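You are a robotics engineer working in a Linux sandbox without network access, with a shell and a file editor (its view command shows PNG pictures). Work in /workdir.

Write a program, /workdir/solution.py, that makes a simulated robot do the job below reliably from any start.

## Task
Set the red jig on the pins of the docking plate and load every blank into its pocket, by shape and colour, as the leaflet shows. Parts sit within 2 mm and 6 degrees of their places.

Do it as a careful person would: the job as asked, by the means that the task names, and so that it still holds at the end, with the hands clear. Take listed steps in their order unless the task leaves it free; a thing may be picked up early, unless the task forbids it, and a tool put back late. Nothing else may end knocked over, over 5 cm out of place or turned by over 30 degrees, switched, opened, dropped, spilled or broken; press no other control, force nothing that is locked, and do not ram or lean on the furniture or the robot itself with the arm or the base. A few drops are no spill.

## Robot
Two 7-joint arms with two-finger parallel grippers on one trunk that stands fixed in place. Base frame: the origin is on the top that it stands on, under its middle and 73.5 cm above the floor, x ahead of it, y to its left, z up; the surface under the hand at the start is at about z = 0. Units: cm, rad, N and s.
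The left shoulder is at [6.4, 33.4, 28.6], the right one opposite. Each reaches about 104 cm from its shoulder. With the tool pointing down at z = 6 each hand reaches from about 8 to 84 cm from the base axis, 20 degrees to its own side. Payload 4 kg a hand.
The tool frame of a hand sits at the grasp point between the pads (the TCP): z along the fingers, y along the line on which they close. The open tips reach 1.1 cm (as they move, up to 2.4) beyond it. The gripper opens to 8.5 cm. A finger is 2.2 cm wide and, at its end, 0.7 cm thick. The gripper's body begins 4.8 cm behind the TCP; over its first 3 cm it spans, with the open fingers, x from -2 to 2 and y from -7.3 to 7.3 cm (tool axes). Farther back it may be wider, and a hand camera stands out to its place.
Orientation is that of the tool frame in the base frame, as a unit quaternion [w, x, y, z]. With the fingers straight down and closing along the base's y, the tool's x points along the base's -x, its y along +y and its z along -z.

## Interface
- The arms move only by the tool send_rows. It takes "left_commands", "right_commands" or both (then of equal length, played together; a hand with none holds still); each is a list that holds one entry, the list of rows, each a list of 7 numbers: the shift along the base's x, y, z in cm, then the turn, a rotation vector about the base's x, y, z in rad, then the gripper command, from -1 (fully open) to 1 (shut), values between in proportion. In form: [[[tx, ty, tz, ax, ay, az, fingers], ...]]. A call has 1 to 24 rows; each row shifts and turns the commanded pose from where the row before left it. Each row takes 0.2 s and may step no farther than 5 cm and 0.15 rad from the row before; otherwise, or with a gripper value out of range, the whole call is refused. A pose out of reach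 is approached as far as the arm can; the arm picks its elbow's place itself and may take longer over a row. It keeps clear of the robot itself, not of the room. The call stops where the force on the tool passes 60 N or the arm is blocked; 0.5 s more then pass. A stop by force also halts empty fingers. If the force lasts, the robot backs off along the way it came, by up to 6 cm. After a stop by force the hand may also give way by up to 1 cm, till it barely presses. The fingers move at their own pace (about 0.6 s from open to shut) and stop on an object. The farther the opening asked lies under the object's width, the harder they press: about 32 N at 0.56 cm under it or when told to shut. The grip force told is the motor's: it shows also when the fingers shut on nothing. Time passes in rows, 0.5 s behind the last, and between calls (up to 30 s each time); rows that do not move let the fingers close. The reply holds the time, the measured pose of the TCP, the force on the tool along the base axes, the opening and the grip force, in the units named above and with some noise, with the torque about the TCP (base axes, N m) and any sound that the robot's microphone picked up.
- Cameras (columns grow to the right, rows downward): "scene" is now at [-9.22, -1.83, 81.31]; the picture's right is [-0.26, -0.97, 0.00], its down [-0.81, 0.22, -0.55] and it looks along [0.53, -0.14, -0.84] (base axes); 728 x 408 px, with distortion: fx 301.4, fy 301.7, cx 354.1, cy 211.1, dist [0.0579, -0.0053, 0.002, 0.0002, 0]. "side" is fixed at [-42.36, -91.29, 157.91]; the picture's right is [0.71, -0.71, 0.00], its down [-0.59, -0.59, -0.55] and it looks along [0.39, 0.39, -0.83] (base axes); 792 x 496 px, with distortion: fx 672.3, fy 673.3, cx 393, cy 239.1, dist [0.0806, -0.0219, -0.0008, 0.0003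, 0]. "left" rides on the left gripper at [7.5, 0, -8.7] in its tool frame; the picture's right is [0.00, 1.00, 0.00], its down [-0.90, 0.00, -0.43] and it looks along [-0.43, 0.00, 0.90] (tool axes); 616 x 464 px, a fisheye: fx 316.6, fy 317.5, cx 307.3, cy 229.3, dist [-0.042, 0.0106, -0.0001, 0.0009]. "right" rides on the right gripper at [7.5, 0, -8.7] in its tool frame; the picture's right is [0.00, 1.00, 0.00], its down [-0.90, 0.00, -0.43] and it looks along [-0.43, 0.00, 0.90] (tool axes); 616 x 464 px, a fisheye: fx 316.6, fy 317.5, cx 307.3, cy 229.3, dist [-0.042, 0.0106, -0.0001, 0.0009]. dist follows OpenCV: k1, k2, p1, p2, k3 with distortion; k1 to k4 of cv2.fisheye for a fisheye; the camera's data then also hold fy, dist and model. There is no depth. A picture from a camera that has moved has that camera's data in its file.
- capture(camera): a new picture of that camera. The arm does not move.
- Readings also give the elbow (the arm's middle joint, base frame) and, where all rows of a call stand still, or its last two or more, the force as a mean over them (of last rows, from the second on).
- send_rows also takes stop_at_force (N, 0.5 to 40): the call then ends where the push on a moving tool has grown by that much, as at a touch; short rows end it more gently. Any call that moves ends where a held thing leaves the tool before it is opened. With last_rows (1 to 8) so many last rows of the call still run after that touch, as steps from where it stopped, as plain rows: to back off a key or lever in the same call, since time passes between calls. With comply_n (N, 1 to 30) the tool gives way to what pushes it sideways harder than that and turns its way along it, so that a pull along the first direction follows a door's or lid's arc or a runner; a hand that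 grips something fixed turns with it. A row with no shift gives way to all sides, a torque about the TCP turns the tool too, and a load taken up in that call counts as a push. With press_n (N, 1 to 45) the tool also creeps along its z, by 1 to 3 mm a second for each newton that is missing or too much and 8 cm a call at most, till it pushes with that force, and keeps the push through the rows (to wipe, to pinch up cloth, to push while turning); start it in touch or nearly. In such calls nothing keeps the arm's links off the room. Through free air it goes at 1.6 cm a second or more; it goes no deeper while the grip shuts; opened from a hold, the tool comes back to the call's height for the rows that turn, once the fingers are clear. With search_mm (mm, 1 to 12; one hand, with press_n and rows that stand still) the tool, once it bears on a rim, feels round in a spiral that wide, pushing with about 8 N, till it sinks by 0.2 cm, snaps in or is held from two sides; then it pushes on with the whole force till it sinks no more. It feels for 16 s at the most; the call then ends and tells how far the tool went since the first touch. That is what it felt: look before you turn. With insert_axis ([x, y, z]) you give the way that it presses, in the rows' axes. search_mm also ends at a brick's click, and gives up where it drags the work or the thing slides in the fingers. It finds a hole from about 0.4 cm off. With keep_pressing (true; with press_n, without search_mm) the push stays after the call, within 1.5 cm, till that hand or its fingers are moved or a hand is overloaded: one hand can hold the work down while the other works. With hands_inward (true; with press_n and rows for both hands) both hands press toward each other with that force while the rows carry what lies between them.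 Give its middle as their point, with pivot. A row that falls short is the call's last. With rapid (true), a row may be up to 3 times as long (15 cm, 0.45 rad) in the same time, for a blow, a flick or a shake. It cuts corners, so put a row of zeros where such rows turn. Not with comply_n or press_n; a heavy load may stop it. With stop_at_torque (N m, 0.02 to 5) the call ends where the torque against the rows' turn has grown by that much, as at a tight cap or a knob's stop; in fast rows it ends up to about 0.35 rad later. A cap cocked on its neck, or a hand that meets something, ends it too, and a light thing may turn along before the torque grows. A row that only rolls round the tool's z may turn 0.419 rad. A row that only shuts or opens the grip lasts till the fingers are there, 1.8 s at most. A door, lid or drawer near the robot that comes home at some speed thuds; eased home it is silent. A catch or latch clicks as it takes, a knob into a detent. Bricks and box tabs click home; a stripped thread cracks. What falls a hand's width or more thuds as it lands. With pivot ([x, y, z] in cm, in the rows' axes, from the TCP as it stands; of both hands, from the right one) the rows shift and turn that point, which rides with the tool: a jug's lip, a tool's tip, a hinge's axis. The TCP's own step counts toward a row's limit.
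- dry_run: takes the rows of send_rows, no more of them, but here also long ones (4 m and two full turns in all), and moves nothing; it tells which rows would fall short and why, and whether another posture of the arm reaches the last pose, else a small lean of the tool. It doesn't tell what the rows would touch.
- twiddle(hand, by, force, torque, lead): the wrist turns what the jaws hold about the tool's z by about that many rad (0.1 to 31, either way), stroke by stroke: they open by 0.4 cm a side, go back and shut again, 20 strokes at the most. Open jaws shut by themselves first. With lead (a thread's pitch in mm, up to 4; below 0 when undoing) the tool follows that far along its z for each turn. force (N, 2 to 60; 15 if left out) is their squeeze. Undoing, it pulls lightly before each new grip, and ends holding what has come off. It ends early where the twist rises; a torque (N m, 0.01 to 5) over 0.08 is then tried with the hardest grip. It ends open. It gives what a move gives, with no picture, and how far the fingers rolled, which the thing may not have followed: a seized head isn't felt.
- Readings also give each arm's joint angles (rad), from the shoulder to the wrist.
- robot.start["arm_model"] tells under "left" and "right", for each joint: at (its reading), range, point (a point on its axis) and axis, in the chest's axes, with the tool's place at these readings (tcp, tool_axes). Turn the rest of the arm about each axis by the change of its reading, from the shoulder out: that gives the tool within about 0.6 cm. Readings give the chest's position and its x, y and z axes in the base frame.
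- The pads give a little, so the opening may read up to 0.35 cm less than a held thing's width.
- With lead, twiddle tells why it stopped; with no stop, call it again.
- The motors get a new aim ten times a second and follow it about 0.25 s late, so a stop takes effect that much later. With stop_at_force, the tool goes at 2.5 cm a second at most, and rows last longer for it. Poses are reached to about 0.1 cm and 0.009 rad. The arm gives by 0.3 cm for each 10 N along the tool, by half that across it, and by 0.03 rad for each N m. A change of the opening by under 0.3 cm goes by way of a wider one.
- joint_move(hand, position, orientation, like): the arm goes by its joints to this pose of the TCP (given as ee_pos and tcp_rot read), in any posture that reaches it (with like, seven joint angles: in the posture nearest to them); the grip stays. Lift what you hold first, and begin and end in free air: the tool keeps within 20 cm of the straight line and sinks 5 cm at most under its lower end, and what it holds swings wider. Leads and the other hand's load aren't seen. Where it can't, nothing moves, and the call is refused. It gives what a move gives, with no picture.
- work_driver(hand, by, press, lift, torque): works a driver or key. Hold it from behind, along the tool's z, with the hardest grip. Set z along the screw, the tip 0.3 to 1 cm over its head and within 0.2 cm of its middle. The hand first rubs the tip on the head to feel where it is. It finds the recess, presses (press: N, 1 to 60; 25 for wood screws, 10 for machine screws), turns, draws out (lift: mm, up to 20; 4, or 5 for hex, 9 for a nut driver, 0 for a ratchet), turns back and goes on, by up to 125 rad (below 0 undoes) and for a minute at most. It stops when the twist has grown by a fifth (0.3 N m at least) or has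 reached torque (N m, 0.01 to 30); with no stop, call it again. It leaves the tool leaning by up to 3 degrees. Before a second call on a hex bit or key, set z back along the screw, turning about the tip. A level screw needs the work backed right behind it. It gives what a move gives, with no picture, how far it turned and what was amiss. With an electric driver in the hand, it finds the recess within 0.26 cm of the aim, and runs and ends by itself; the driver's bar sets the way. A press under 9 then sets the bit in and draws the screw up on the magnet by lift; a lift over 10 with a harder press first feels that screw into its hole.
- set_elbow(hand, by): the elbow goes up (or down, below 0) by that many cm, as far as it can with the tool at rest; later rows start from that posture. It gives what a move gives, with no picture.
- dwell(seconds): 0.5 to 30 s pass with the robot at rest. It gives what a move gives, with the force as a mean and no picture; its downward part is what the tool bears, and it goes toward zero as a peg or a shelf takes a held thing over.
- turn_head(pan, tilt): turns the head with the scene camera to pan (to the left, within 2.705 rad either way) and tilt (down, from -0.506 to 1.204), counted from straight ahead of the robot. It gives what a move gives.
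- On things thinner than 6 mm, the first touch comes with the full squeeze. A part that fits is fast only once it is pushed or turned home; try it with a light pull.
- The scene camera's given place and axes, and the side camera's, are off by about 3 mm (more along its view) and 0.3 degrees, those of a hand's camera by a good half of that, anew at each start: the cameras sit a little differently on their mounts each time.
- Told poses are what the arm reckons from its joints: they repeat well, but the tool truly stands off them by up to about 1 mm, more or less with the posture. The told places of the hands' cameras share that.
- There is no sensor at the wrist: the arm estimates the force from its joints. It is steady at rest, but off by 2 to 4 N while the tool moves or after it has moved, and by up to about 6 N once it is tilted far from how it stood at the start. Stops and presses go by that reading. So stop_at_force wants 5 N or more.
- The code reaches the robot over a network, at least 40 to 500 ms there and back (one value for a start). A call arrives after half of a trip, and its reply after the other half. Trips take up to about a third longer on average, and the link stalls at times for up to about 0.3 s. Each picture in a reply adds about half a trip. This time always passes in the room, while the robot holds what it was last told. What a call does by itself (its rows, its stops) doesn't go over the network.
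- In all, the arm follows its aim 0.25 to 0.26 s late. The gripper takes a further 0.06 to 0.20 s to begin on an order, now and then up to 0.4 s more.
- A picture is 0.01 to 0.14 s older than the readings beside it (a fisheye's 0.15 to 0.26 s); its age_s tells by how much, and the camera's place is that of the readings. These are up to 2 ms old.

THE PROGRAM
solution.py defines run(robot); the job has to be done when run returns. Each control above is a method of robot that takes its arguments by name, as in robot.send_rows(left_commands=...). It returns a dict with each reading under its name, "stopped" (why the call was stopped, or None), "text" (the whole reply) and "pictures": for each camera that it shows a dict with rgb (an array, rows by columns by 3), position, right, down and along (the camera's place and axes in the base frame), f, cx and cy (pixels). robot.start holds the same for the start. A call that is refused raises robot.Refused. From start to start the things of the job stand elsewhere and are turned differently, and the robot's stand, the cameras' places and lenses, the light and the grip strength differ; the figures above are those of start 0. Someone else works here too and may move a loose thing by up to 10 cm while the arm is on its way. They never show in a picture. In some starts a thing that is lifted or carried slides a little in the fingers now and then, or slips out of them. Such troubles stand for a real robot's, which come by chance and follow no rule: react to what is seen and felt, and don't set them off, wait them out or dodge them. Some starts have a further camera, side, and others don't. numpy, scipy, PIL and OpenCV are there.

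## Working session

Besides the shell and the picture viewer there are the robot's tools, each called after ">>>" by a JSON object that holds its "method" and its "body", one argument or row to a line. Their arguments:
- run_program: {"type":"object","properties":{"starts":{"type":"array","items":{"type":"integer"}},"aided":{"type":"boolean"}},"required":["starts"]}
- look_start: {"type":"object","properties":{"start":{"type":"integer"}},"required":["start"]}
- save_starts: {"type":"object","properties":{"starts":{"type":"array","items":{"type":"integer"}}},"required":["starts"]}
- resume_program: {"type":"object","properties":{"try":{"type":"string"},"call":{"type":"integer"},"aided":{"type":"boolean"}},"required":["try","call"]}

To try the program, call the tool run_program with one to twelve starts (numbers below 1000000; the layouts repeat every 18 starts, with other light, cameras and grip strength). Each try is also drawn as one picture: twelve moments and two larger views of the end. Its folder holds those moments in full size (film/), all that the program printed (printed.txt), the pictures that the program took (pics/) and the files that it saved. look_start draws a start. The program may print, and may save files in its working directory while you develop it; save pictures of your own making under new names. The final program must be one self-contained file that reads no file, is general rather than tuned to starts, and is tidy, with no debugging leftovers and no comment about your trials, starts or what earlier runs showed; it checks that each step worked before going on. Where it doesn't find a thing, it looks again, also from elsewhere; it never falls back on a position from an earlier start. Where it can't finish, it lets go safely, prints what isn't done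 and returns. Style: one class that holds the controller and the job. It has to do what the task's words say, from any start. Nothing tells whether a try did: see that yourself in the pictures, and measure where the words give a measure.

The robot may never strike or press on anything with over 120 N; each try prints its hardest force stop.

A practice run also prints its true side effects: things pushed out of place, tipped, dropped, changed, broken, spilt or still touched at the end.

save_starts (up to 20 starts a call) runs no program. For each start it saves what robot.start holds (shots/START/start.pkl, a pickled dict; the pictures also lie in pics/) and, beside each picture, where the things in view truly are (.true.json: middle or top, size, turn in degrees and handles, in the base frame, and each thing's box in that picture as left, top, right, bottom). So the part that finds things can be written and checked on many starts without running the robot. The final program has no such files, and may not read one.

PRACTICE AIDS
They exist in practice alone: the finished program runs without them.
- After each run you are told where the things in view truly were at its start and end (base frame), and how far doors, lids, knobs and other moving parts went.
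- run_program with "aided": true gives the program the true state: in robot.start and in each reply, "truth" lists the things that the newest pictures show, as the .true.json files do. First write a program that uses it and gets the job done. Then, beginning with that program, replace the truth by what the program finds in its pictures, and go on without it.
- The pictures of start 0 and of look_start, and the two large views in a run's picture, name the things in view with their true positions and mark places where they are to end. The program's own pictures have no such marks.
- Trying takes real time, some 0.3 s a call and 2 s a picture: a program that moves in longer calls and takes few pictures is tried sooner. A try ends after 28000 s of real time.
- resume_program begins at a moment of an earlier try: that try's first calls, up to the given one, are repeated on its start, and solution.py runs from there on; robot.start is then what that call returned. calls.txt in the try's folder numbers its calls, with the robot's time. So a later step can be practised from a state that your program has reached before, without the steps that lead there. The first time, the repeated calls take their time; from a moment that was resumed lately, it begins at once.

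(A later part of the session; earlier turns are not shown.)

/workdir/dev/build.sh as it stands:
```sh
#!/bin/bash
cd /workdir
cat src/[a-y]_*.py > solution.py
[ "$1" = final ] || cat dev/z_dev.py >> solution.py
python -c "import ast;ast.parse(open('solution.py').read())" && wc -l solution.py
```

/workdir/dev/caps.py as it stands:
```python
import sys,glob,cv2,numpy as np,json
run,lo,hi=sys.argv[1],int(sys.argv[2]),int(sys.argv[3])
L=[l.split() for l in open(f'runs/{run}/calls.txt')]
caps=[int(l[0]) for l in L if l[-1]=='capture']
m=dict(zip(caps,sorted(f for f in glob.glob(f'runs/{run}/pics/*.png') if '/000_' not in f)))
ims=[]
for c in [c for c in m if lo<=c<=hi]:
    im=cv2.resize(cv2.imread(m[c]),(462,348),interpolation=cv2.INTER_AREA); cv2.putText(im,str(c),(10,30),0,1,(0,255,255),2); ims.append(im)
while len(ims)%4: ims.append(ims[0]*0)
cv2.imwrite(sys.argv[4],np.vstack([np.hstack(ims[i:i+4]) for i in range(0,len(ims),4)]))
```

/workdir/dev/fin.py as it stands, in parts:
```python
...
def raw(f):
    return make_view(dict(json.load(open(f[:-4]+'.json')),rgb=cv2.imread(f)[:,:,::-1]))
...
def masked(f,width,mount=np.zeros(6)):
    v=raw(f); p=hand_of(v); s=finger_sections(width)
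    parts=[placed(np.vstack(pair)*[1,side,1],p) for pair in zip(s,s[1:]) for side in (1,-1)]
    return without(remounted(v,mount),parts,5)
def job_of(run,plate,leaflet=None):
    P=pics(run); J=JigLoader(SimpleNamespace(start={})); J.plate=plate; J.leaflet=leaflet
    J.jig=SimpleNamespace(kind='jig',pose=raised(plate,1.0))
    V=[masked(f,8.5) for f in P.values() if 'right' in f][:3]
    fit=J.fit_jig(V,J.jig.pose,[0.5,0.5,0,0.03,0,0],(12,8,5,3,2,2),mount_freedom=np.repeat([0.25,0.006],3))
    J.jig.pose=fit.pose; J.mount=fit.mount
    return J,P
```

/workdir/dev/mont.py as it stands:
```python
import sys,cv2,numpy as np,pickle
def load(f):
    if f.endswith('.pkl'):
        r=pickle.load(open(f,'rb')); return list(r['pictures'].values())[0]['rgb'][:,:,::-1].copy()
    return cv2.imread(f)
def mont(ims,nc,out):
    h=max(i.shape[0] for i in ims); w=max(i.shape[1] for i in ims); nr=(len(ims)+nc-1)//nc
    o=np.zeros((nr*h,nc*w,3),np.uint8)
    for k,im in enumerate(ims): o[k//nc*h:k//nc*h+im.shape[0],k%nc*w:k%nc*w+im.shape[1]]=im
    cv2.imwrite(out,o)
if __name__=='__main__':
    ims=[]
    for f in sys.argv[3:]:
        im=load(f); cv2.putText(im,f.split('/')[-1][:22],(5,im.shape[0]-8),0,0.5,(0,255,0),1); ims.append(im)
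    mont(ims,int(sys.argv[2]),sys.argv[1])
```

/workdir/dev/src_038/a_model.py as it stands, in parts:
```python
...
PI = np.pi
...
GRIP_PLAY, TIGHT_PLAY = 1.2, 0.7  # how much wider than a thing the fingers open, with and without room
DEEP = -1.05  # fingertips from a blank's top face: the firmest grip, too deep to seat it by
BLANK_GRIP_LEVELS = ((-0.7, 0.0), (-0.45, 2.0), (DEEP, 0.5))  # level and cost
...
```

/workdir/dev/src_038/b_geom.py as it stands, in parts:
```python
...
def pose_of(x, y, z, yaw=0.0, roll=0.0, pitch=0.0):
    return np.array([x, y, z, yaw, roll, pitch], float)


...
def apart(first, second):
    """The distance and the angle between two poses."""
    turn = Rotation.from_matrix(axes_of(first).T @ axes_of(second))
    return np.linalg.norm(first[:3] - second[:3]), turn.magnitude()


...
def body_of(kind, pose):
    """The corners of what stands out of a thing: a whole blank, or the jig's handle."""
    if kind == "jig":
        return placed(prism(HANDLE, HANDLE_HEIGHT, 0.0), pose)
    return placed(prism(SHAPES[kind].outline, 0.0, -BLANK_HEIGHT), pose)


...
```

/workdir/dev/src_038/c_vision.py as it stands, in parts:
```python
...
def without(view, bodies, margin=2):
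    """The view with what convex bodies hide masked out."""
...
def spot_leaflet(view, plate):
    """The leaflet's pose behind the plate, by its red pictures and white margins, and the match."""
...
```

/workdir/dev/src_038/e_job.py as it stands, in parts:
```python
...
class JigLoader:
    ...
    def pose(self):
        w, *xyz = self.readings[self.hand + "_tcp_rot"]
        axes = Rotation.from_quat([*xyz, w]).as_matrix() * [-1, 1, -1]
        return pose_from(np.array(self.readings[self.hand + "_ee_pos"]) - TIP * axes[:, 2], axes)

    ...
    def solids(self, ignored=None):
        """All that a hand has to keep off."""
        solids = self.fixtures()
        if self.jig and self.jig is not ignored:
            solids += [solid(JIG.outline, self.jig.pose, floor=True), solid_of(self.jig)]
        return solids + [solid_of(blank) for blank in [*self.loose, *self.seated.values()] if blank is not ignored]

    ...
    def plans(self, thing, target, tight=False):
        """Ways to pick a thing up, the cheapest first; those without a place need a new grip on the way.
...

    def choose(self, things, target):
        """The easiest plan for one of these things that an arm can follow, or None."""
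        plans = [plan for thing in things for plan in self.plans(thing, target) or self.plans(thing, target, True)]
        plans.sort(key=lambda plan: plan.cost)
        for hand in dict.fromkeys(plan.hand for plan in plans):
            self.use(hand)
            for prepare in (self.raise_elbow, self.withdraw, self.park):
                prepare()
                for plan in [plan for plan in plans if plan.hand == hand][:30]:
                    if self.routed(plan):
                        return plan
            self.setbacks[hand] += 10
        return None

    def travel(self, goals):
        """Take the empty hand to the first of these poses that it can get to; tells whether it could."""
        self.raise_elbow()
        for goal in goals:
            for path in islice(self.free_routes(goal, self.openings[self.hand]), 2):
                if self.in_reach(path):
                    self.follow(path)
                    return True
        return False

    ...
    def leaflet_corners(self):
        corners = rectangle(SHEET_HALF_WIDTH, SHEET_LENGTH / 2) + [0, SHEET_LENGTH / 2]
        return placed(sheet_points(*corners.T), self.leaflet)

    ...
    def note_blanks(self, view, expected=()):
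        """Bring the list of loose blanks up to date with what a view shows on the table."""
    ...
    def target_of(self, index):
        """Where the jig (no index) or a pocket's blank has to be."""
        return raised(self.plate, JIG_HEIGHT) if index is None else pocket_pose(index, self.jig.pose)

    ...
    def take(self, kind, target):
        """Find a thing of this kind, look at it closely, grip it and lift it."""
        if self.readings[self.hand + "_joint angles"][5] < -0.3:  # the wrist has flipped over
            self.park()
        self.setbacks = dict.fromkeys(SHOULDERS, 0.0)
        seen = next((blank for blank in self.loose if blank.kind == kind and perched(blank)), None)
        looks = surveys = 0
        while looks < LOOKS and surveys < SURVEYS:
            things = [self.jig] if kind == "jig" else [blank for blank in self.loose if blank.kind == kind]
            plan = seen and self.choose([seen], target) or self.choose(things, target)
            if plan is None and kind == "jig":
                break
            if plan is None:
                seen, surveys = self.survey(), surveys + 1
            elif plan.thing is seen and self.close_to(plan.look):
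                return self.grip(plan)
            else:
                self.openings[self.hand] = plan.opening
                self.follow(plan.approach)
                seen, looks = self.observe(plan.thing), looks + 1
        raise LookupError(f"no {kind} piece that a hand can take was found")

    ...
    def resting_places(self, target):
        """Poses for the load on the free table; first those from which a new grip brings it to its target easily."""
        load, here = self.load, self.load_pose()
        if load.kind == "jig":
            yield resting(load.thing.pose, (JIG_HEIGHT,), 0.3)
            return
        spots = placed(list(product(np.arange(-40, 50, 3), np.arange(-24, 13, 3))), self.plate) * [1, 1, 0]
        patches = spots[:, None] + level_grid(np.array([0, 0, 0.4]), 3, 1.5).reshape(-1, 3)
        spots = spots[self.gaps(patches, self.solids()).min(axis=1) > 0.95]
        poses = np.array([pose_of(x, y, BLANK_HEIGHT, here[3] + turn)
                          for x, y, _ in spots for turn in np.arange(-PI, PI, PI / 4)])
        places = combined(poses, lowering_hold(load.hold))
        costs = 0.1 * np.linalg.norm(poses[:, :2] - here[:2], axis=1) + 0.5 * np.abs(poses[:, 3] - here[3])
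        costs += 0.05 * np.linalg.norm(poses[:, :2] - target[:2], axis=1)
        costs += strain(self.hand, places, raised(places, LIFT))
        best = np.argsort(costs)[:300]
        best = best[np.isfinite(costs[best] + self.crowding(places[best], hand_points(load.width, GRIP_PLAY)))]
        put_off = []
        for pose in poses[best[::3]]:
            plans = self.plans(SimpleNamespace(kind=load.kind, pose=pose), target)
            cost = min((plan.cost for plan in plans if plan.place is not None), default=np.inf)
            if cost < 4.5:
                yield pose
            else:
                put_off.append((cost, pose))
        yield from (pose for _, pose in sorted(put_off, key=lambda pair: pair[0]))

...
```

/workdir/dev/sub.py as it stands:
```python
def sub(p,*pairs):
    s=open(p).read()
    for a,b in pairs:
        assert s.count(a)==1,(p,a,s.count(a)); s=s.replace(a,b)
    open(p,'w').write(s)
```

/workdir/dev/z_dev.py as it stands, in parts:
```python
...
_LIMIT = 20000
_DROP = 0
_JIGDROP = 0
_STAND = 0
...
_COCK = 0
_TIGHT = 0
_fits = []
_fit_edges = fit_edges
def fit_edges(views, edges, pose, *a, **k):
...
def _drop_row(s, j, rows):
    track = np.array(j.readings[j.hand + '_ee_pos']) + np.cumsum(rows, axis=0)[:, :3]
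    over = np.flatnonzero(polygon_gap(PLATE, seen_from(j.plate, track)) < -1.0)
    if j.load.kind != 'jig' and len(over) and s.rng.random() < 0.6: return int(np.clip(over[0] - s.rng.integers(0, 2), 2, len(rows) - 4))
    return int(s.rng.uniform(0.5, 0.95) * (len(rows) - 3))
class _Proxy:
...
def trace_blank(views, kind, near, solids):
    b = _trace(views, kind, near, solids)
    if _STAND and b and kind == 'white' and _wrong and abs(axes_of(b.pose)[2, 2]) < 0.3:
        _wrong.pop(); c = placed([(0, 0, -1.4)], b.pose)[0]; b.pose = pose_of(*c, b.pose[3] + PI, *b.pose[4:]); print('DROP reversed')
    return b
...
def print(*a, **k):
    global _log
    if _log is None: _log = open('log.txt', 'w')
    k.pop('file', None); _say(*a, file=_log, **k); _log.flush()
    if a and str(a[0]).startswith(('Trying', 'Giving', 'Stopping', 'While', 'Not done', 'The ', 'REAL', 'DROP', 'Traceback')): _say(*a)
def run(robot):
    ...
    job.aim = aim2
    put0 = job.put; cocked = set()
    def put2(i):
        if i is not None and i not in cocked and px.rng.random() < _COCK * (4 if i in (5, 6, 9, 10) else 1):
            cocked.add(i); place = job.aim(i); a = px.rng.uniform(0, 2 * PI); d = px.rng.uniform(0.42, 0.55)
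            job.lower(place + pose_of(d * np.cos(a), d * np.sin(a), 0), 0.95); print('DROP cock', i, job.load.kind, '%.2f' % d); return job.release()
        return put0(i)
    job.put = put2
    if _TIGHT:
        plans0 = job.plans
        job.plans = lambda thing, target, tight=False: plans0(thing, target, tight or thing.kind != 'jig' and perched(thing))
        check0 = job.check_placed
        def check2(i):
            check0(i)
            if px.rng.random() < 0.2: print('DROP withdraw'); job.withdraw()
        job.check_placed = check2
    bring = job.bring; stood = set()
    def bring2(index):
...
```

View /tmp/a.png

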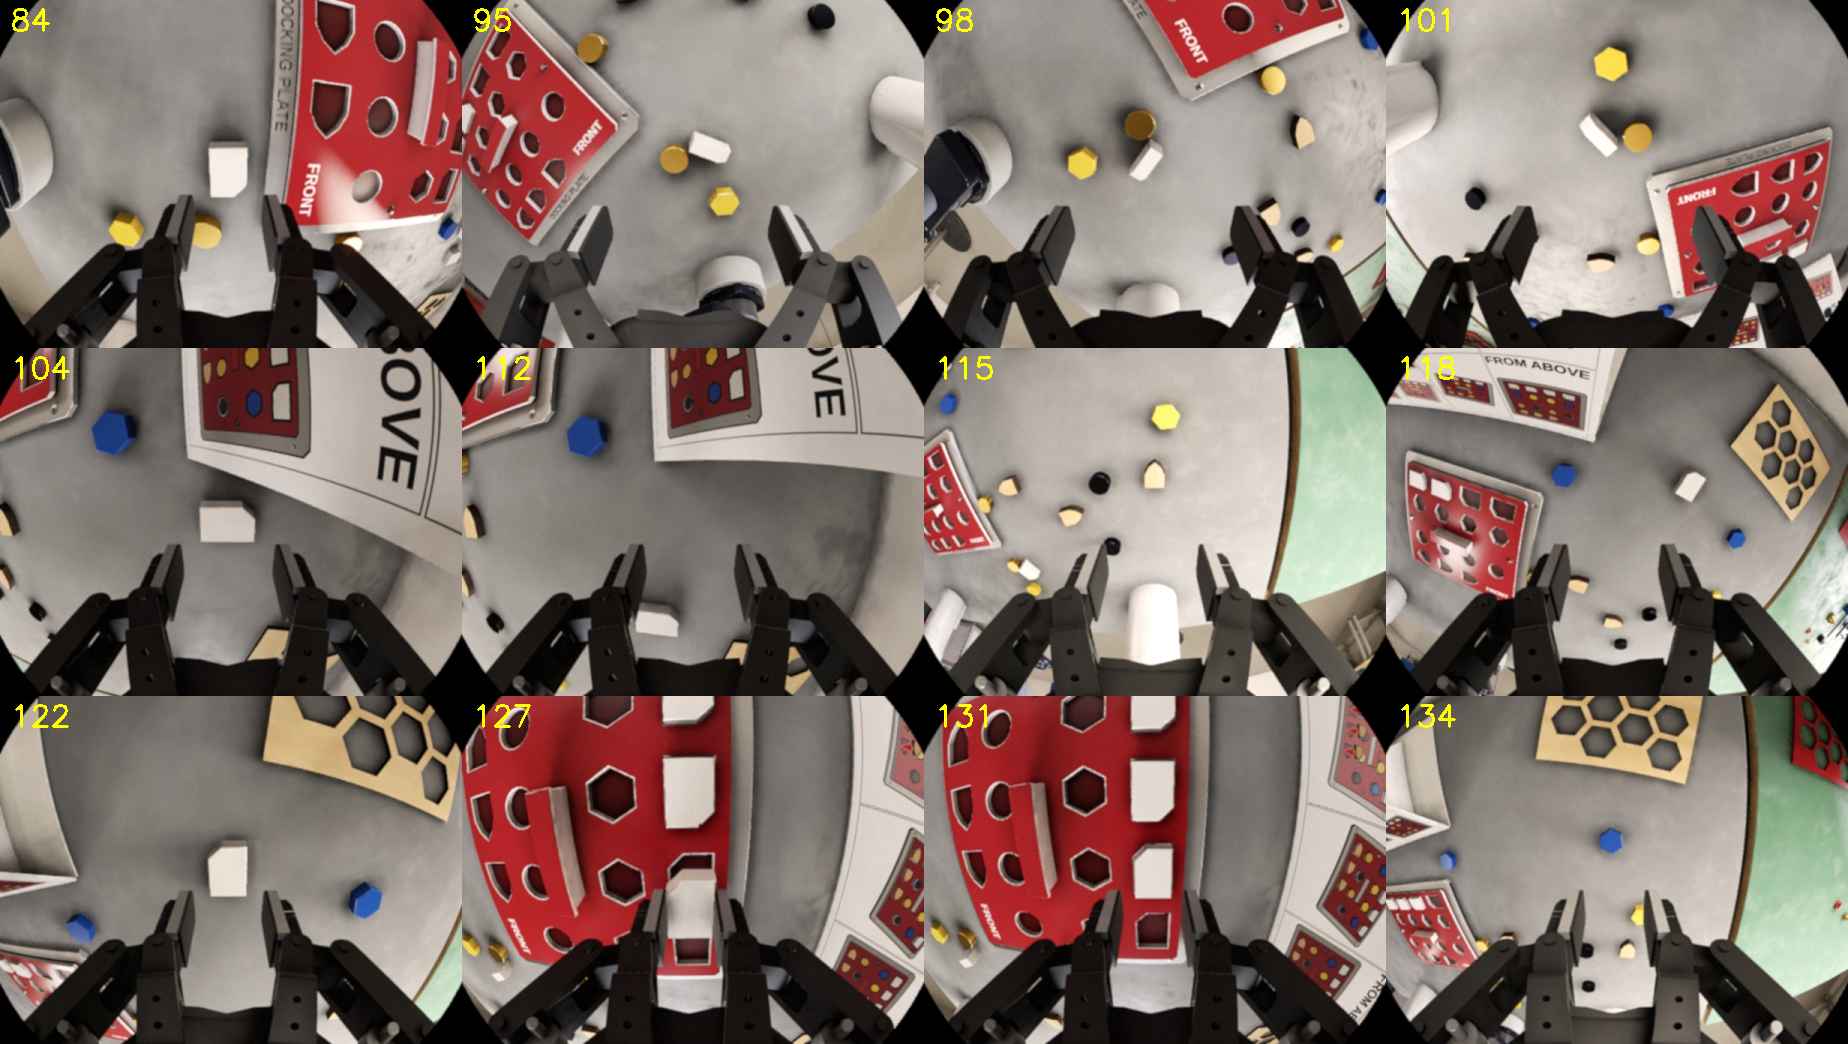

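```bash
cd /workdir && cat dev/lib.py | head -30; cat > dev/t30.py <<'E'
from fin import *
np.set_printoptions(precision=2, suppress=True, linewidth=200)
run='038_start7009'; plate=pose_of(36,6,0.8,-PI/2)
sc=raw(f'/workdir/runs/{run}/pics/000_scene.png'); leaflet=spot_leaflet(sc,plate)[1]
J,P=job_of(run,plate,leaflet)
V=[masked(P[c],8.5,J.mount) for c in (95,98,101)]
J.readings={'right_tcp_rot':[0,0,1,0],'right_ee_pos':[20,-8,14]}
for v in V: J.note_blanks(v)
print([(b.kind,b.pose[:2],round(b.score,2)) for b in J.loose])
screens=[J.leaflet_corners(),body_of('jig',J.jig.pose)]
b=trace_blank([without(v,screens) for v in V],'white',pose_of(19,-5,3),J.solids()); print(b)
if b:
    J.loose.append(b)
    for v in V: J.note_blanks(v)
    print([(b.kind,b.pose[:2],round(b.score,2)) for b in J.loose])
    for tight in (False,True):
        pl=J.plans(b,J.target_of(3),tight); print(tight,len(pl),[(p.hand,round(p.cost,1),p.width,p.pick) for p in pl[:4]])
    pickle.dump((J.loose,leaflet,J.jig),open('/tmp/s7009.pkl','wb'))
E
python dev/t30.py; python dev/caps.py 038_start7009 430 501 /tmp/a.png
```

```text
import sys,pickle,glob,json,time
sys.path.insert(0,'/workdir/dev')
from mont import mont
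from cam import shot
_src=''.join(open(f).read() for f in sorted(glob.glob('/workdir/src/[a-y]_*.py')))
exec(compile(_src,'core','exec'))
np.set_printoptions(precision=2,suppress=True,linewidth=200)
def draw(im,view,pts,col,k=1):
    for u in project(view,pts):
        if np.all(np.abs(u)<5000): cv2.circle(im,tuple(((u+.5)*k).astype(int).tolist()),1 if k>1 else 0,col,-1)
def bgr(view,k=1):
    return cv2.resize(np.clip(view.rgb,0,255).astype(np.uint8)[:,:,::-1].copy(),None,fx=k,fy=k,interpolation=cv2.INTER_CUBIC)
def caps(run):
    C=pickle.load(open(f'/workdir/runs/{run}/caps.pkl','rb'))
    for c in C: c['run']=run
    return {c['n']:c for c in C}
def view_of(c,mask=True):
    v=make_view(dict(c['pic'],rgb=cv2.imread(f"/workdir/runs/{c['run']}/c{c['n']:04d}.png")[:,:,::-1]))
    if c['cam']=='scene': return v
    if c['mount'] is not None: v=remounted(v,c['mount'])
    sections=finger_sections(c['width'])
    parts=[placed(np.vstack(pair)*[1,side,1],c['pose']) for pair in zip(sections,sections[1:]) for side in (1,-1)]
    return without(v,parts,5) if mask else v
[('yellow', array([11.89, -8.24]), 0.9), ('gold', array([33.14, -9.64]), 0.81), ('beech', array([ 34.82, -16.29]), 0.78), ('gold', array([19.36, -7.82]), 0.76), ('black', array([ 21.14, -29.23]), 0.68), ('black', array([ 31.93, -30.6 ]), 0.76), ('gold', array([ 38.91, -40.48]), 0.74)]
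namespace(kind='white', pose=array([ 17.57, -10.59,   1.19,   2.03,   1.57,   1.57]), score=0.6712132604166574, pixel=0.0)
[('yellow', array([11.89, -8.24]), 0.9), ('gold', array([33.14, -9.64]), 0.81), ('beech', array([ 34.82, -16.29]), 0.78), ('gold', array([19.36, -7.82]), 0.76), ('black', array([ 21.14, -29.23]), 0.68), ('black', array([ 31.93, -30.6 ]), 0.76), ('gold', array([ 38.91, -40.48]), 0.74), ('white', array([ 17.57, -10.59]), 0.67)]
False 0 []
True 0 []
```

View /tmp/a.png

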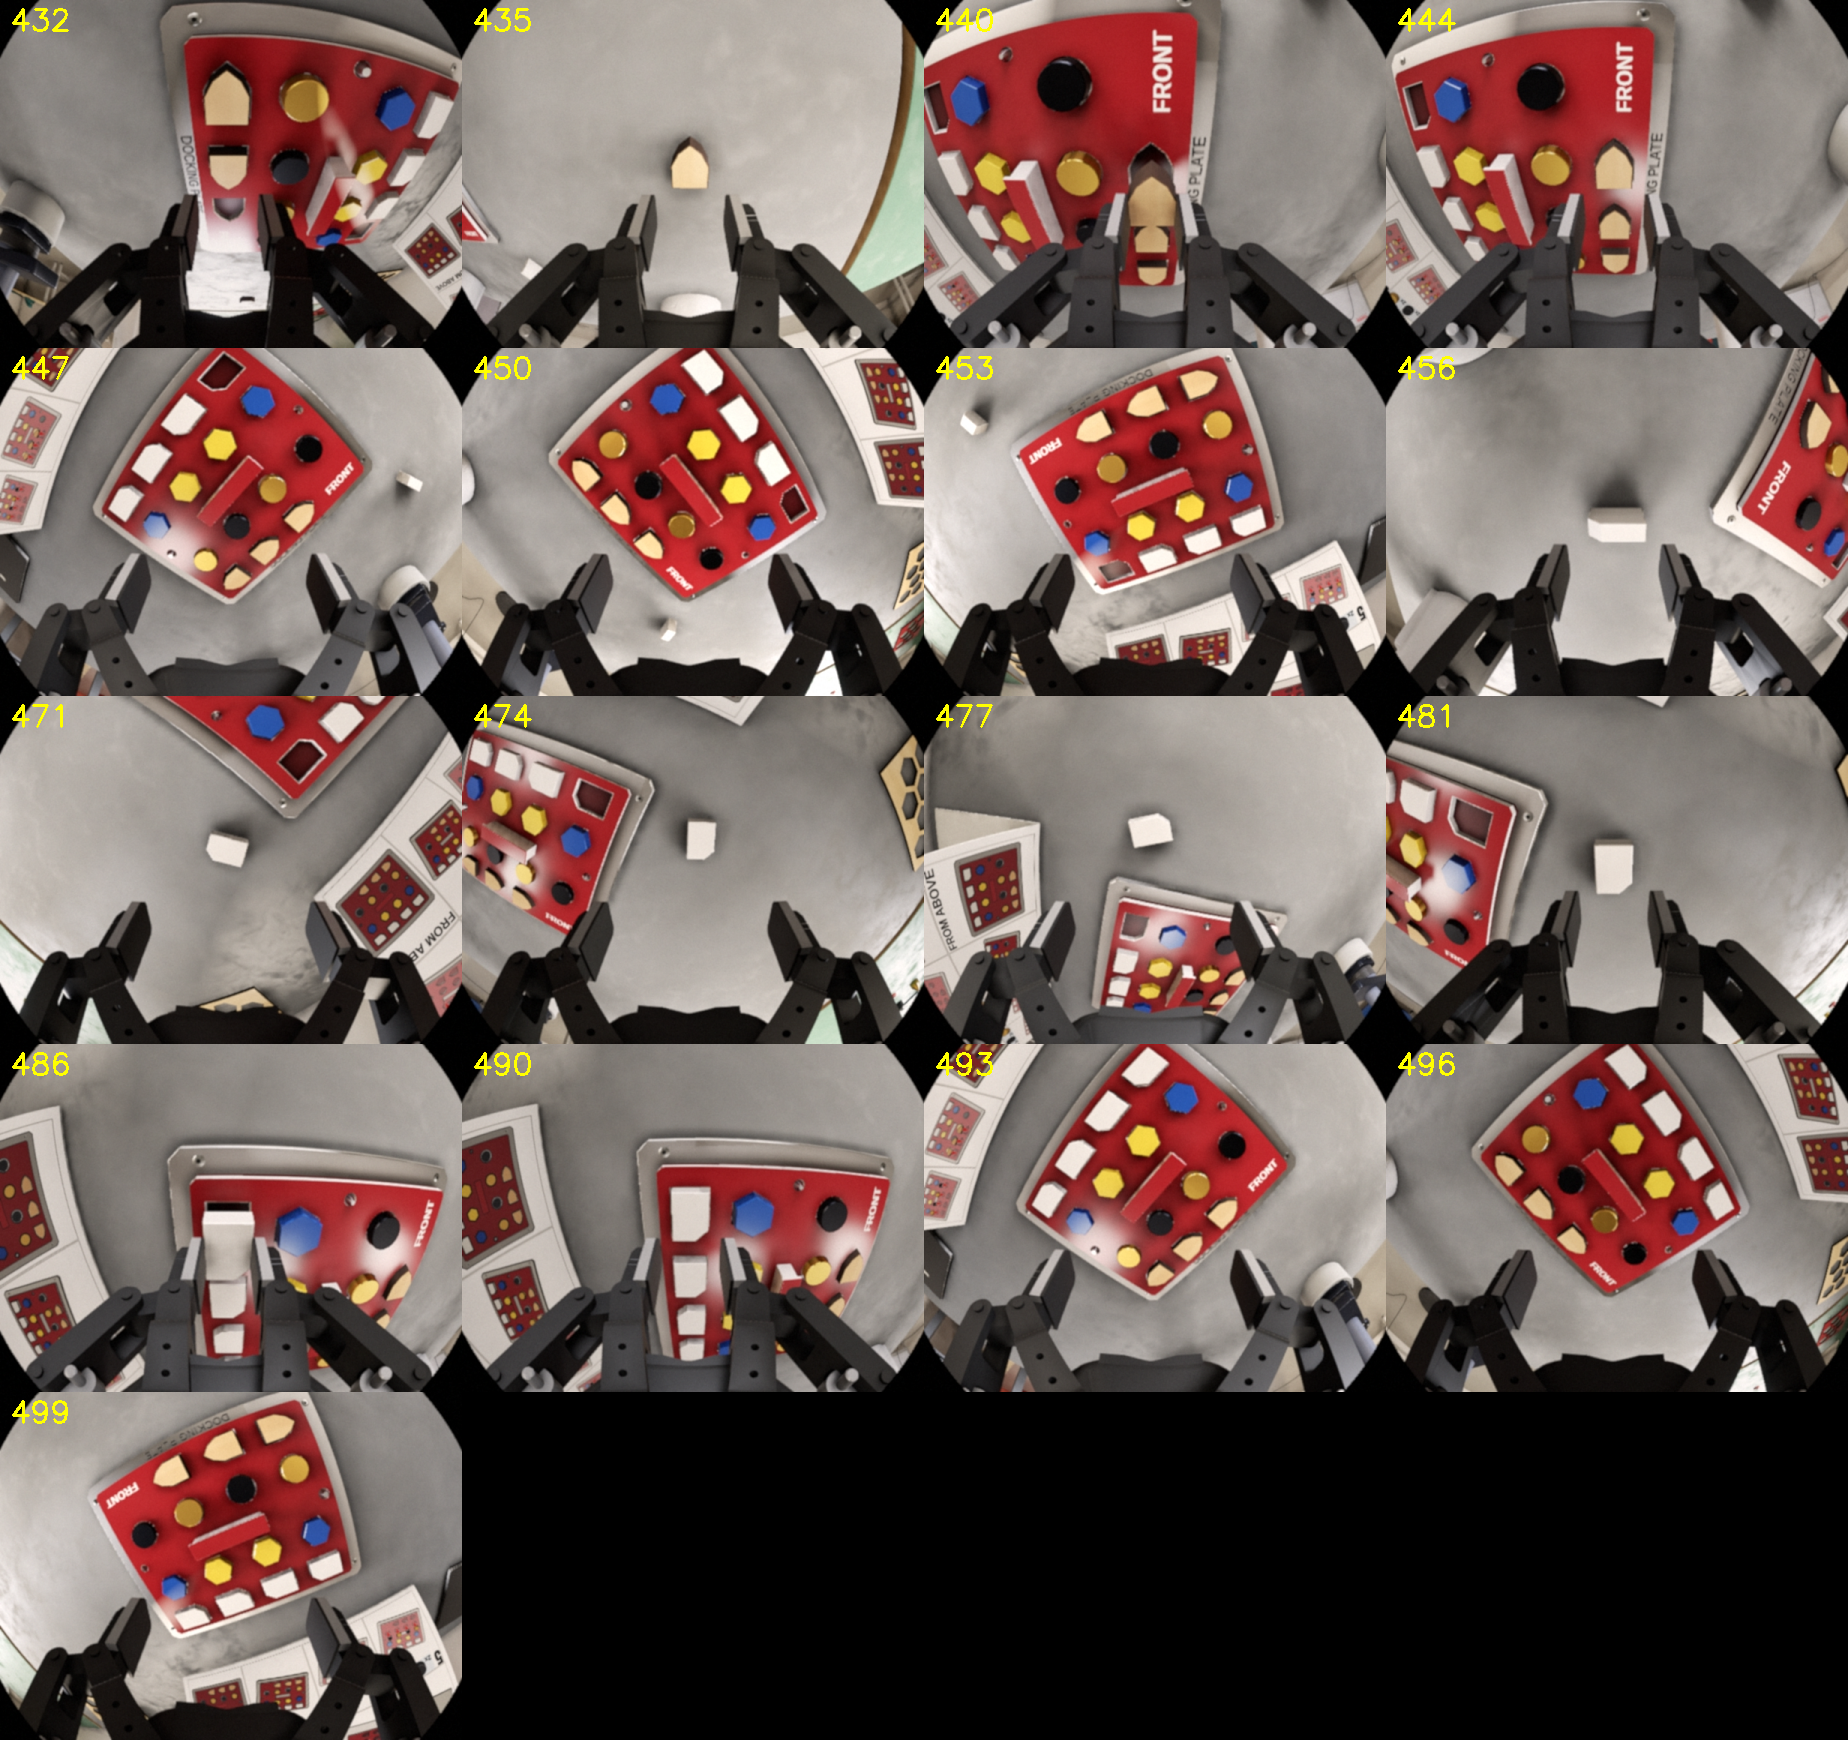

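```bash
cd /workdir && python - <<'E'
import sys; sys.path.insert(0,'dev')
from sub import sub
sub('src/e_job.py',
('''    def choose(self, things, target):
        """The easiest plan for one of these things that an arm can follow, or None."""
        plans = [plan for thing in things for plan in self.plans(thing, target) or self.plans(thing, target, True)]
        plans.sort(key=lambda plan: plan.cost)
''','''    def choose(self, things, kind, target):
        """The easiest plan for one of these things that an arm can follow, or None; other kinds only go aside."""
        plans = [plan for thing in things for plan in self.plans(thing, target) or self.plans(thing, target, True)
                 if plan.kind == kind or plan.place is None]
        plans.sort(key=lambda plan: plan.cost)
'''),
('''    def travel(self, goals):
''','''    def neighbours(self, things):
        """The loose blanks of other kinds that lie close enough to these things to be in a finger's way."""
        return [blank for blank in self.loose
                if any(blank.kind != thing.kind and apart(blank.pose, thing.pose)[0] < ROOM for thing in things)]

    def travel(self, goals):
'''),
('''        """Find a thing of this kind, look at it closely, grip it and lift it."""
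''','''        """Find a thing of this kind, or else what lies in the way of its grip; look closely, grip it and lift it."""
'''),
('''            plan = seen and self.choose([seen], target) or self.choose(things, target)
''','''            plan = (seen and self.choose([seen], kind, target) or self.choose(things, kind, target)
                    or self.choose(self.neighbours(things), kind, target))
'''),
('''        costs += 0.05 * np.linalg.norm(poses[:, :2] - target[:2], axis=1)
''','''        costs += 0.05 * np.linalg.norm(poses[:, :2] - target[:2], axis=1)
        for blank in self.loose:
            costs += 2 * np.maximum(ROOM + 1 - np.linalg.norm(poses[:, :2] - blank.pose[:2], axis=1), 0)
'''))
sub('src/a_model.py',('''DEEP = -1.05''','''ROOM = 6.5  # how far apart two blanks' middles lie if neither hinders a grip on the other
DEEP = -1.05'''))
sub('dev/z_dev.py',("_TIGHT = 0\n","_TIGHT = 0\n_BLOCK = 1\n"),
("    if _TIGHT:\n","""    if _BLOCK:
        plans1 = job.plans; take1 = job.take
        def take2(kind, target): job._kind = kind; return take1(kind, target)
        job.take = take2
        def plans2(thing, target, tight=False):
            if thing.kind == job._kind != 'jig' and any(b is thing for b in job.loose) and any(b.kind != thing.kind and apart(b.pose, thing.pose)[0] < 6.3 for b in job.loose): return []
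            return plans1(thing, target, tight)
        job.plans = plans2
        down0 = job.set_down
        def down2(t): print('DROP aside', job.load.kind, 'for', job._kind); return down0(t)
        job.set_down = down2
    if _TIGHT:
"""))
E
grep -n "choose(" src/*.py dev/mock.py dev/t2[0-9].py | cut -c1-160; dev/build.sh; awk 'length>120{print FILENAME": "FNR}' src/*.py
cat >> dev/t30.py <<'E'
    gold=J.neighbours([b]); print([(g.kind,g.pose[:2]) for g in gold])
    for g in gold:
        pl=[p for p in J.plans(g,J.target_of(3)) if p.place is None]; print(g.kind,len(pl),[(p.hand,round(p.cost,1),p.width,p.pick) for p in pl[:2]])
    J.loose=[x for x in J.loose if x is not gold[-1]]
    pl=J.plans(b,J.target_of(3)); print(len(pl),[(p.hand,round(p.cost,1),p.width,p.pick) for p in pl[:2]])
E
python dev/t30.py | tail -5
```

```text
src/e_job.py:216:    def choose(self, things, kind, target):
src/e_job.py:545:            plan = (seen and self.choose([seen], kind, target) or self.choose(things, kind, target)
src/e_job.py:546:                    or self.choose(self.neighbours(things), kind, target))
1721 solution.py
True 0 []
[('yellow', array([11.89, -8.24])), ('gold', array([19.36, -7.82]))]
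yellow 20 [('right', np.float64(7.4), 2.8, array([11.89, -8.24,  0.68, -0.16,  0.  ,  0.  ])), ('right', np.float64(7.8), 2.8, array([11.89, -8.24,  0.68,  0.89,  0.  ,  0.  ]))]
gold 20 [('right', np.float64(6.5), 2.8, array([19.36, -7.82,  0.68, -1.57,  0.  ,  0.  ])), ('right', np.float64(6.6), 2.8, array([19.36, -7.82,  0.68, -2.09,  0.  ,  0.  ]))]
3 [('right', np.float64(19.0), 3.8, array([ 17.93, -11.31,   0.69,  -1.11,   0.  ,   0.  ])), ('right', np.float64(24.6), 3.8, array([ 17.93, -11.31,   0.69,   2.03,  -0.  ,  -0.  ]))]
```

```bash
cd /workdir && python - <<'E'
import sys; sys.path.insert(0,'dev')
from sub import sub
sub('src/e_job.py',
('''        """The loose blanks of other kinds that lie close enough to these things to be in a finger's way."""
        return [blank for blank in self.loose
                if any(blank.kind != thing.kind and apart(blank.pose, thing.pose)[0] < ROOM for thing in things)]
''','''        """The loose blanks of other kinds that may be in the way of a grip on these things, the nearest first."""
        def distance(blank):
            return min((apart(blank.pose, thing.pose)[0] for thing in things if thing.kind != blank.kind), default=ROOM)

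        return sorted((blank for blank in self.loose if distance(blank) < ROOM), key=distance)
'''),
('''            plan = (seen and self.choose([seen], kind, target) or self.choose(things, kind, target)
                    or self.choose(self.neighbours(things), kind, target))
''','''            groups = [[seen] if seen else [], things, *([blank] for blank in self.neighbours(things))]
            plan = next(filter(None, (self.choose(group, kind, target) for group in groups)), None)
'''))
E
dev/build.sh; awk 'length>120{print FILENAME": "FNR}' src/*.py; python dev/t30.py | tail -4 | cut -c1-150; sed -n '/def take/,/raise LookupError/p' src/e_job.py
```

```text
1723 solution.py
[('gold', array([19.36, -7.82])), ('yellow', array([11.89, -8.24]))]
gold 20 [('right', np.float64(6.5), 2.8, array([19.36, -7.82,  0.68, -1.57,  0.  ,  0.  ])), ('right', np.float64(6.6), 2.8, array([19.36, -7.82,  0.6
yellow 20 [('right', np.float64(7.4), 2.8, array([11.89, -8.24,  0.68, -0.16,  0.  ,  0.  ])), ('right', np.float64(7.8), 2.8, array([11.89, -8.24,  0
0 []
    def take(self, kind, target):
        """Find a thing of this kind, or else what lies in the way of its grip; look closely, grip it and lift it."""
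        if self.readings[self.hand + "_joint angles"][5] < -0.3:  # the wrist has flipped over
            self.park()
        self.setbacks = dict.fromkeys(SHOULDERS, 0.0)
        seen = next((blank for blank in self.loose if blank.kind == kind and perched(blank)), None)
        looks = surveys = 0
        while looks < LOOKS and surveys < SURVEYS:
            things = [self.jig] if kind == "jig" else [blank for blank in self.loose if blank.kind == kind]
            groups = [[seen] if seen else [], things, *([blank] for blank in self.neighbours(things))]
            plan = next(filter(None, (self.choose(group, kind, target) for group in groups)), None)
            if plan is None and kind == "jig":
                break
            if plan is None:
                seen, surveys = self.survey(), surveys + 1
            elif plan.thing is seen and self.close_to(plan.look):
                return self.grip(plan)
            else:
                self.openings[self.hand] = plan.opening
                self.follow(plan.approach)
                seen, looks = self.observe(plan.thing), looks + 1
        raise LookupError(f"no {kind} piece that a hand can take was found")
```

>>> {"method": "run_program", "body": {
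  "starts": [7009,7011,7019]
}}

```text
start 7009: the program ran to its end; ended at 713 s after 318 calls; force stops 0; side effects: none; picture: runs/039_start7009/film.png
truly, at the start (base frame, cm): red jig middle [38.6, 50.5, 1.7], turned -127.0 degrees; white name blank middle [50.0, -27.3, 0.7], turned -174.0 degrees; white name blank middle [21.2, -1.9, 0.7], turned -88.0 degrees; white name blank middle [59.3, -16.7, 0.7], turned -1.0 degrees; white name blank middle [46.6, -18.4, 0.7], turned 0.0 degrees; blue hexagon blank middle [51.5, -9.9, 0.7], turned -21.0 degrees; yellow hexagon blank middle [39.0, -40.6, 0.7], turned -91.0 degrees; yellow hexagon blank middle [12.0, -8.2, 0.7], turned 111.0 degrees; blue hexagon blank middle [51.3, -37.3, 0.7], turned 60.0 degrees; gold round blank middle [19.4, -7.7, 0.7], turned -169.0 degrees; black round blank middle [21.2, -29.3, 0.7], turned -167.0 degrees; gold round blank middle [33.3, -9.6, 0.7], turned -44.0 degrees; black round blank middle [32.1, -30.7, 0.7], turned 42.0 degrees; beech shield blank middle [28.1, -25.3, 0.7], turned -85.0 degrees; beech shield blank middle [32.1, -38.1, 0.7], turned -11.0 degrees; beech shield blank middle [35.0, -16.3, 0.7], turned 90.0 degrees
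truly, at the end (base frame, cm): red jig middle [36.0, 6.0, 2.5], turned -90.0 degrees; white name blank middle [44.2, 14.7, 1.9], turned -89.0 degrees; white name blank middle [44.2, -2.7, 1.9], turned 90.0 degrees; white name blank middle [44.2, 3.1, 1.9], turned 90.0 degrees; white name blank middle [44.2, 8.9, 1.9], turned -90.0 degrees; blue hexagon blank middle [39.6, -2.7, 1.9], turned 30.0 degrees; yellow hexagon blank middle [39.6, 8.9, 1.9], turned 30.0 degrees; yellow hexagon blank middle [39.6, 3.1, 1.9], turned 30.0 degrees; blue hexagon blank middle [39.6, 14.7, 1.9], turned 150.0 degrees; gold round blank middle [32.4, 14.7, 1.9], turned -140.0 degrees; black round blank middle [32.5, -2.7, 1.9], turned 163.0 degrees; gold round blank middle [32.4, 3.1, 1.9], turned 46.0 degrees; black round blank middle [32.5, 8.9, 1.9], turned 132.0 degrees; beech shield blank middle [27.8, 8.8, 1.9], turned -90.0 degrees; beech shield blank middle [27.9, 3.0, 1.9], turned -90.0 degrees; beech shield blank middle [27.8, 14.7, 1.9], turned 90.0 degrees
Trying again: the white piece slipped out of the fingers.
Trying again: the white piece slipped out of the fingers.
DROP aside gold for white
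The jig is docked and loaded.
REAL 1193 s, calls 318, cpu 81, mem 184 MB

start 7011: the program ran to its end; ended at 668 s after 318 calls; force stops 0; side effects: none; picture: runs/039_start7011/film.png
truly, at the start (base frame, cm): red jig middle [24.0, 8.8, 1.7], turned -62.0 degrees; white name blank middle [31.3, -71.8, 0.7], turned -97.0 degrees; white name blank middle [0.6, -40.7, 0.7], turned -59.0 degrees; white name blank middle [39.2, -46.6, 0.7], turned -87.0 degrees; white name blank middle [29.1, -62.2, 0.7], turned -142.0 degrees; blue hexagon blank middle [33.5, -43.6, 0.7], turned -82.0 degrees; yellow hexagon blank middle [3.1, -66.2, 0.7], turned -86.0 degrees; yellow hexagon blank middle [6.4, -53.0, 0.7], turned -37.0 degrees; blue hexagon blank middle [37.0, -60.0, 0.7], turned 132.0 degrees; gold round blank middle [19.5, -55.2, 0.7], turned 160.0 degrees; black round blank middle [13.5, -63.9, 0.7], turned -24.0 degrees; gold round blank middle [12.1, -27.6, 0.7], turned 0.0 degrees; black round blank middle [13.4, -58.4, 0.7], turned -125.0 degrees; beech shield blank middle [16.0, -42.2, 0.7], turned -138.0 degrees; beech shield blank middle [22.5, -71.6, 0.7], turned 83.0 degrees; beech shield blank middle [40.1, -41.4, 0.7], turned 9.0 degrees
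truly, at the end (base frame, cm): red jig middle [26.0, -24.0, 2.5], turned -90.0 degrees; white name blank middle [34.2, -21.1, 1.9], turned -90.0 degrees; white name blank middle [34.2, -26.9, 1.9], turned 90.0 degrees; white name blank middle [34.2, -32.8, 1.9], turned 90.0 degrees; white name blank middle [34.2, -15.3, 1.9], turned -90.0 degrees; blue hexagon blank middle [29.6, -32.7, 1.9], turned -30.0 degrees; yellow hexagon blank middle [29.7, -21.1, 1.9], turned -30.0 degrees; yellow hexagon blank middle [29.6, -27.0, 1.9], turned 30.0 degrees; blue hexagon blank middle [29.7, -15.3, 1.9], turned -150.0 degrees; gold round blank middle [22.4, -15.4, 1.9], turned -111.0 degrees; black round blank middle [22.4, -21.2, 1.9], turned 66.0 degrees; gold round blank middle [22.4, -26.9, 1.9], turned 2.0 degrees; black round blank middle [22.4, -32.7, 1.9], turned -36.0 degrees; beech shield blank middle [17.9, -27.0, 1.9], turned -90.0 degrees; beech shield blank middle [17.8, -21.2, 1.9], turned -90.0 degrees; beech shield blank middle [17.8, -15.2, 1.9], turned 90.0 degrees
DROP aside white for white
DROP aside beech for white
The jig is docked and loaded.
REAL 1258 s, calls 318, cpu 86, mem 171 MB

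start 7019: the program ran to its end; ended at 673 s after 326 calls; force stops 0; side effects: none; picture: runs/039_start7019/film.png
truly, at the start (base frame, cm): red jig middle [29.6, 35.3, 1.7], turned 171.0 degrees; white name blank middle [42.0, -39.3, 0.7], turned 176.0 degrees; white name blank middle [13.4, -8.9, 0.7], turned 77.0 degrees; white name blank middle [60.0, -21.9, 0.7], turned -15.0 degrees; white name blank middle [48.2, -23.0, 0.7], turned -175.0 degrees; blue hexagon blank middle [48.5, -17.1, 0.7], turned -78.0 degrees; yellow hexagon blank middle [37.9, -27.6, 0.7], turned -51.0 degrees; yellow hexagon blank middle [15.1, -15.7, 0.7], turned -38.0 degrees; blue hexagon blank middle [53.9, -16.6, 0.7], turned 30.0 degrees; gold round blank middle [31.1, -22.6, 0.7], turned -64.0 degrees; black round blank middle [9.7, -25.2, 0.7], turned 52.0 degrees; gold round blank middle [31.9, -16.6, 0.7], turned 88.0 degrees; black round blank middle [22.6, -32.9, 0.7], turned 101.0 degrees; beech shield blank middle [42.0, -19.2, 0.7], turned -130.0 degrees; beech shield blank middle [26.9, -43.8, 0.7], turned 166.0 degrees; beech shield blank middle [35.9, -11.1, 0.7], turned -112.0 degrees
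truly, at the end (base frame, cm): red jig middle [36.0, 6.0, 2.5], turned -90.0 degrees; white name blank middle [44.2, 14.7, 1.9], turned -90.0 degrees; white name blank middle [44.3, 8.9, 1.9], turned -90.0 degrees; white name blank middle [44.3, 3.1, 1.9], turned 90.0 degrees; white name blank middle [44.2, -2.7, 1.9], turned 90.0 degrees; blue hexagon blank middle [39.7, -2.7, 1.9], turned -90.0 degrees; yellow hexagon blank middle [39.6, 8.9, 1.9], turned 30.0 degrees; yellow hexagon blank middle [39.6, 3.1, 1.9], turned 90.0 degrees; blue hexagon blank middle [39.6, 14.6, 1.9], turned 90.0 degrees; gold round blank middle [32.4, 3.0, 1.9], turned -8.0 degrees; black round blank middle [32.4, -2.7, 1.9], turned -99.0 degrees; gold round blank middle [32.4, 14.7, 1.9], turned 119.0 degrees; black round blank middle [32.4, 8.8, 1.9], turned 134.0 degrees; beech shield blank middle [27.8, 8.8, 1.9], turned -90.0 degrees; beech shield blank middle [27.9, 14.7, 1.9], turned 90.0 degrees; beech shield blank middle [27.9, 3.0, 1.9], turned -90.0 degrees
DROP aside blue for white
Trying again: the black piece slipped out of the fingers.
Trying again: the black piece slipped out of the fingers.
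Trying again: the gold piece slipped out of the fingers.
The jig is docked and loaded.
REAL 1169 s, calls 326, cpu 78, mem 184 MB
```

```bash
cd /workdir && cp -r src dev/src_039 && python - <<'E'
import sys; sys.path.insert(0,'dev')
from sub import sub
sub('dev/z_dev.py',("_BLOCK = 1\n","_BLOCK = 0\n"),("_DROP = 0\n","_DROP = 0.3\n"),
("    return int(s.rng.uniform(0.5, 0.95) * (len(rows) - 3))","    return max(2, int(s.rng.uniform(0.15, 0.95) * (len(rows) - 3)))"),("s.rng.random() < 0.6: return","s.rng.random() < 0.35: return"))
E
dev/build.sh
```

```text
1723 solution.py
```

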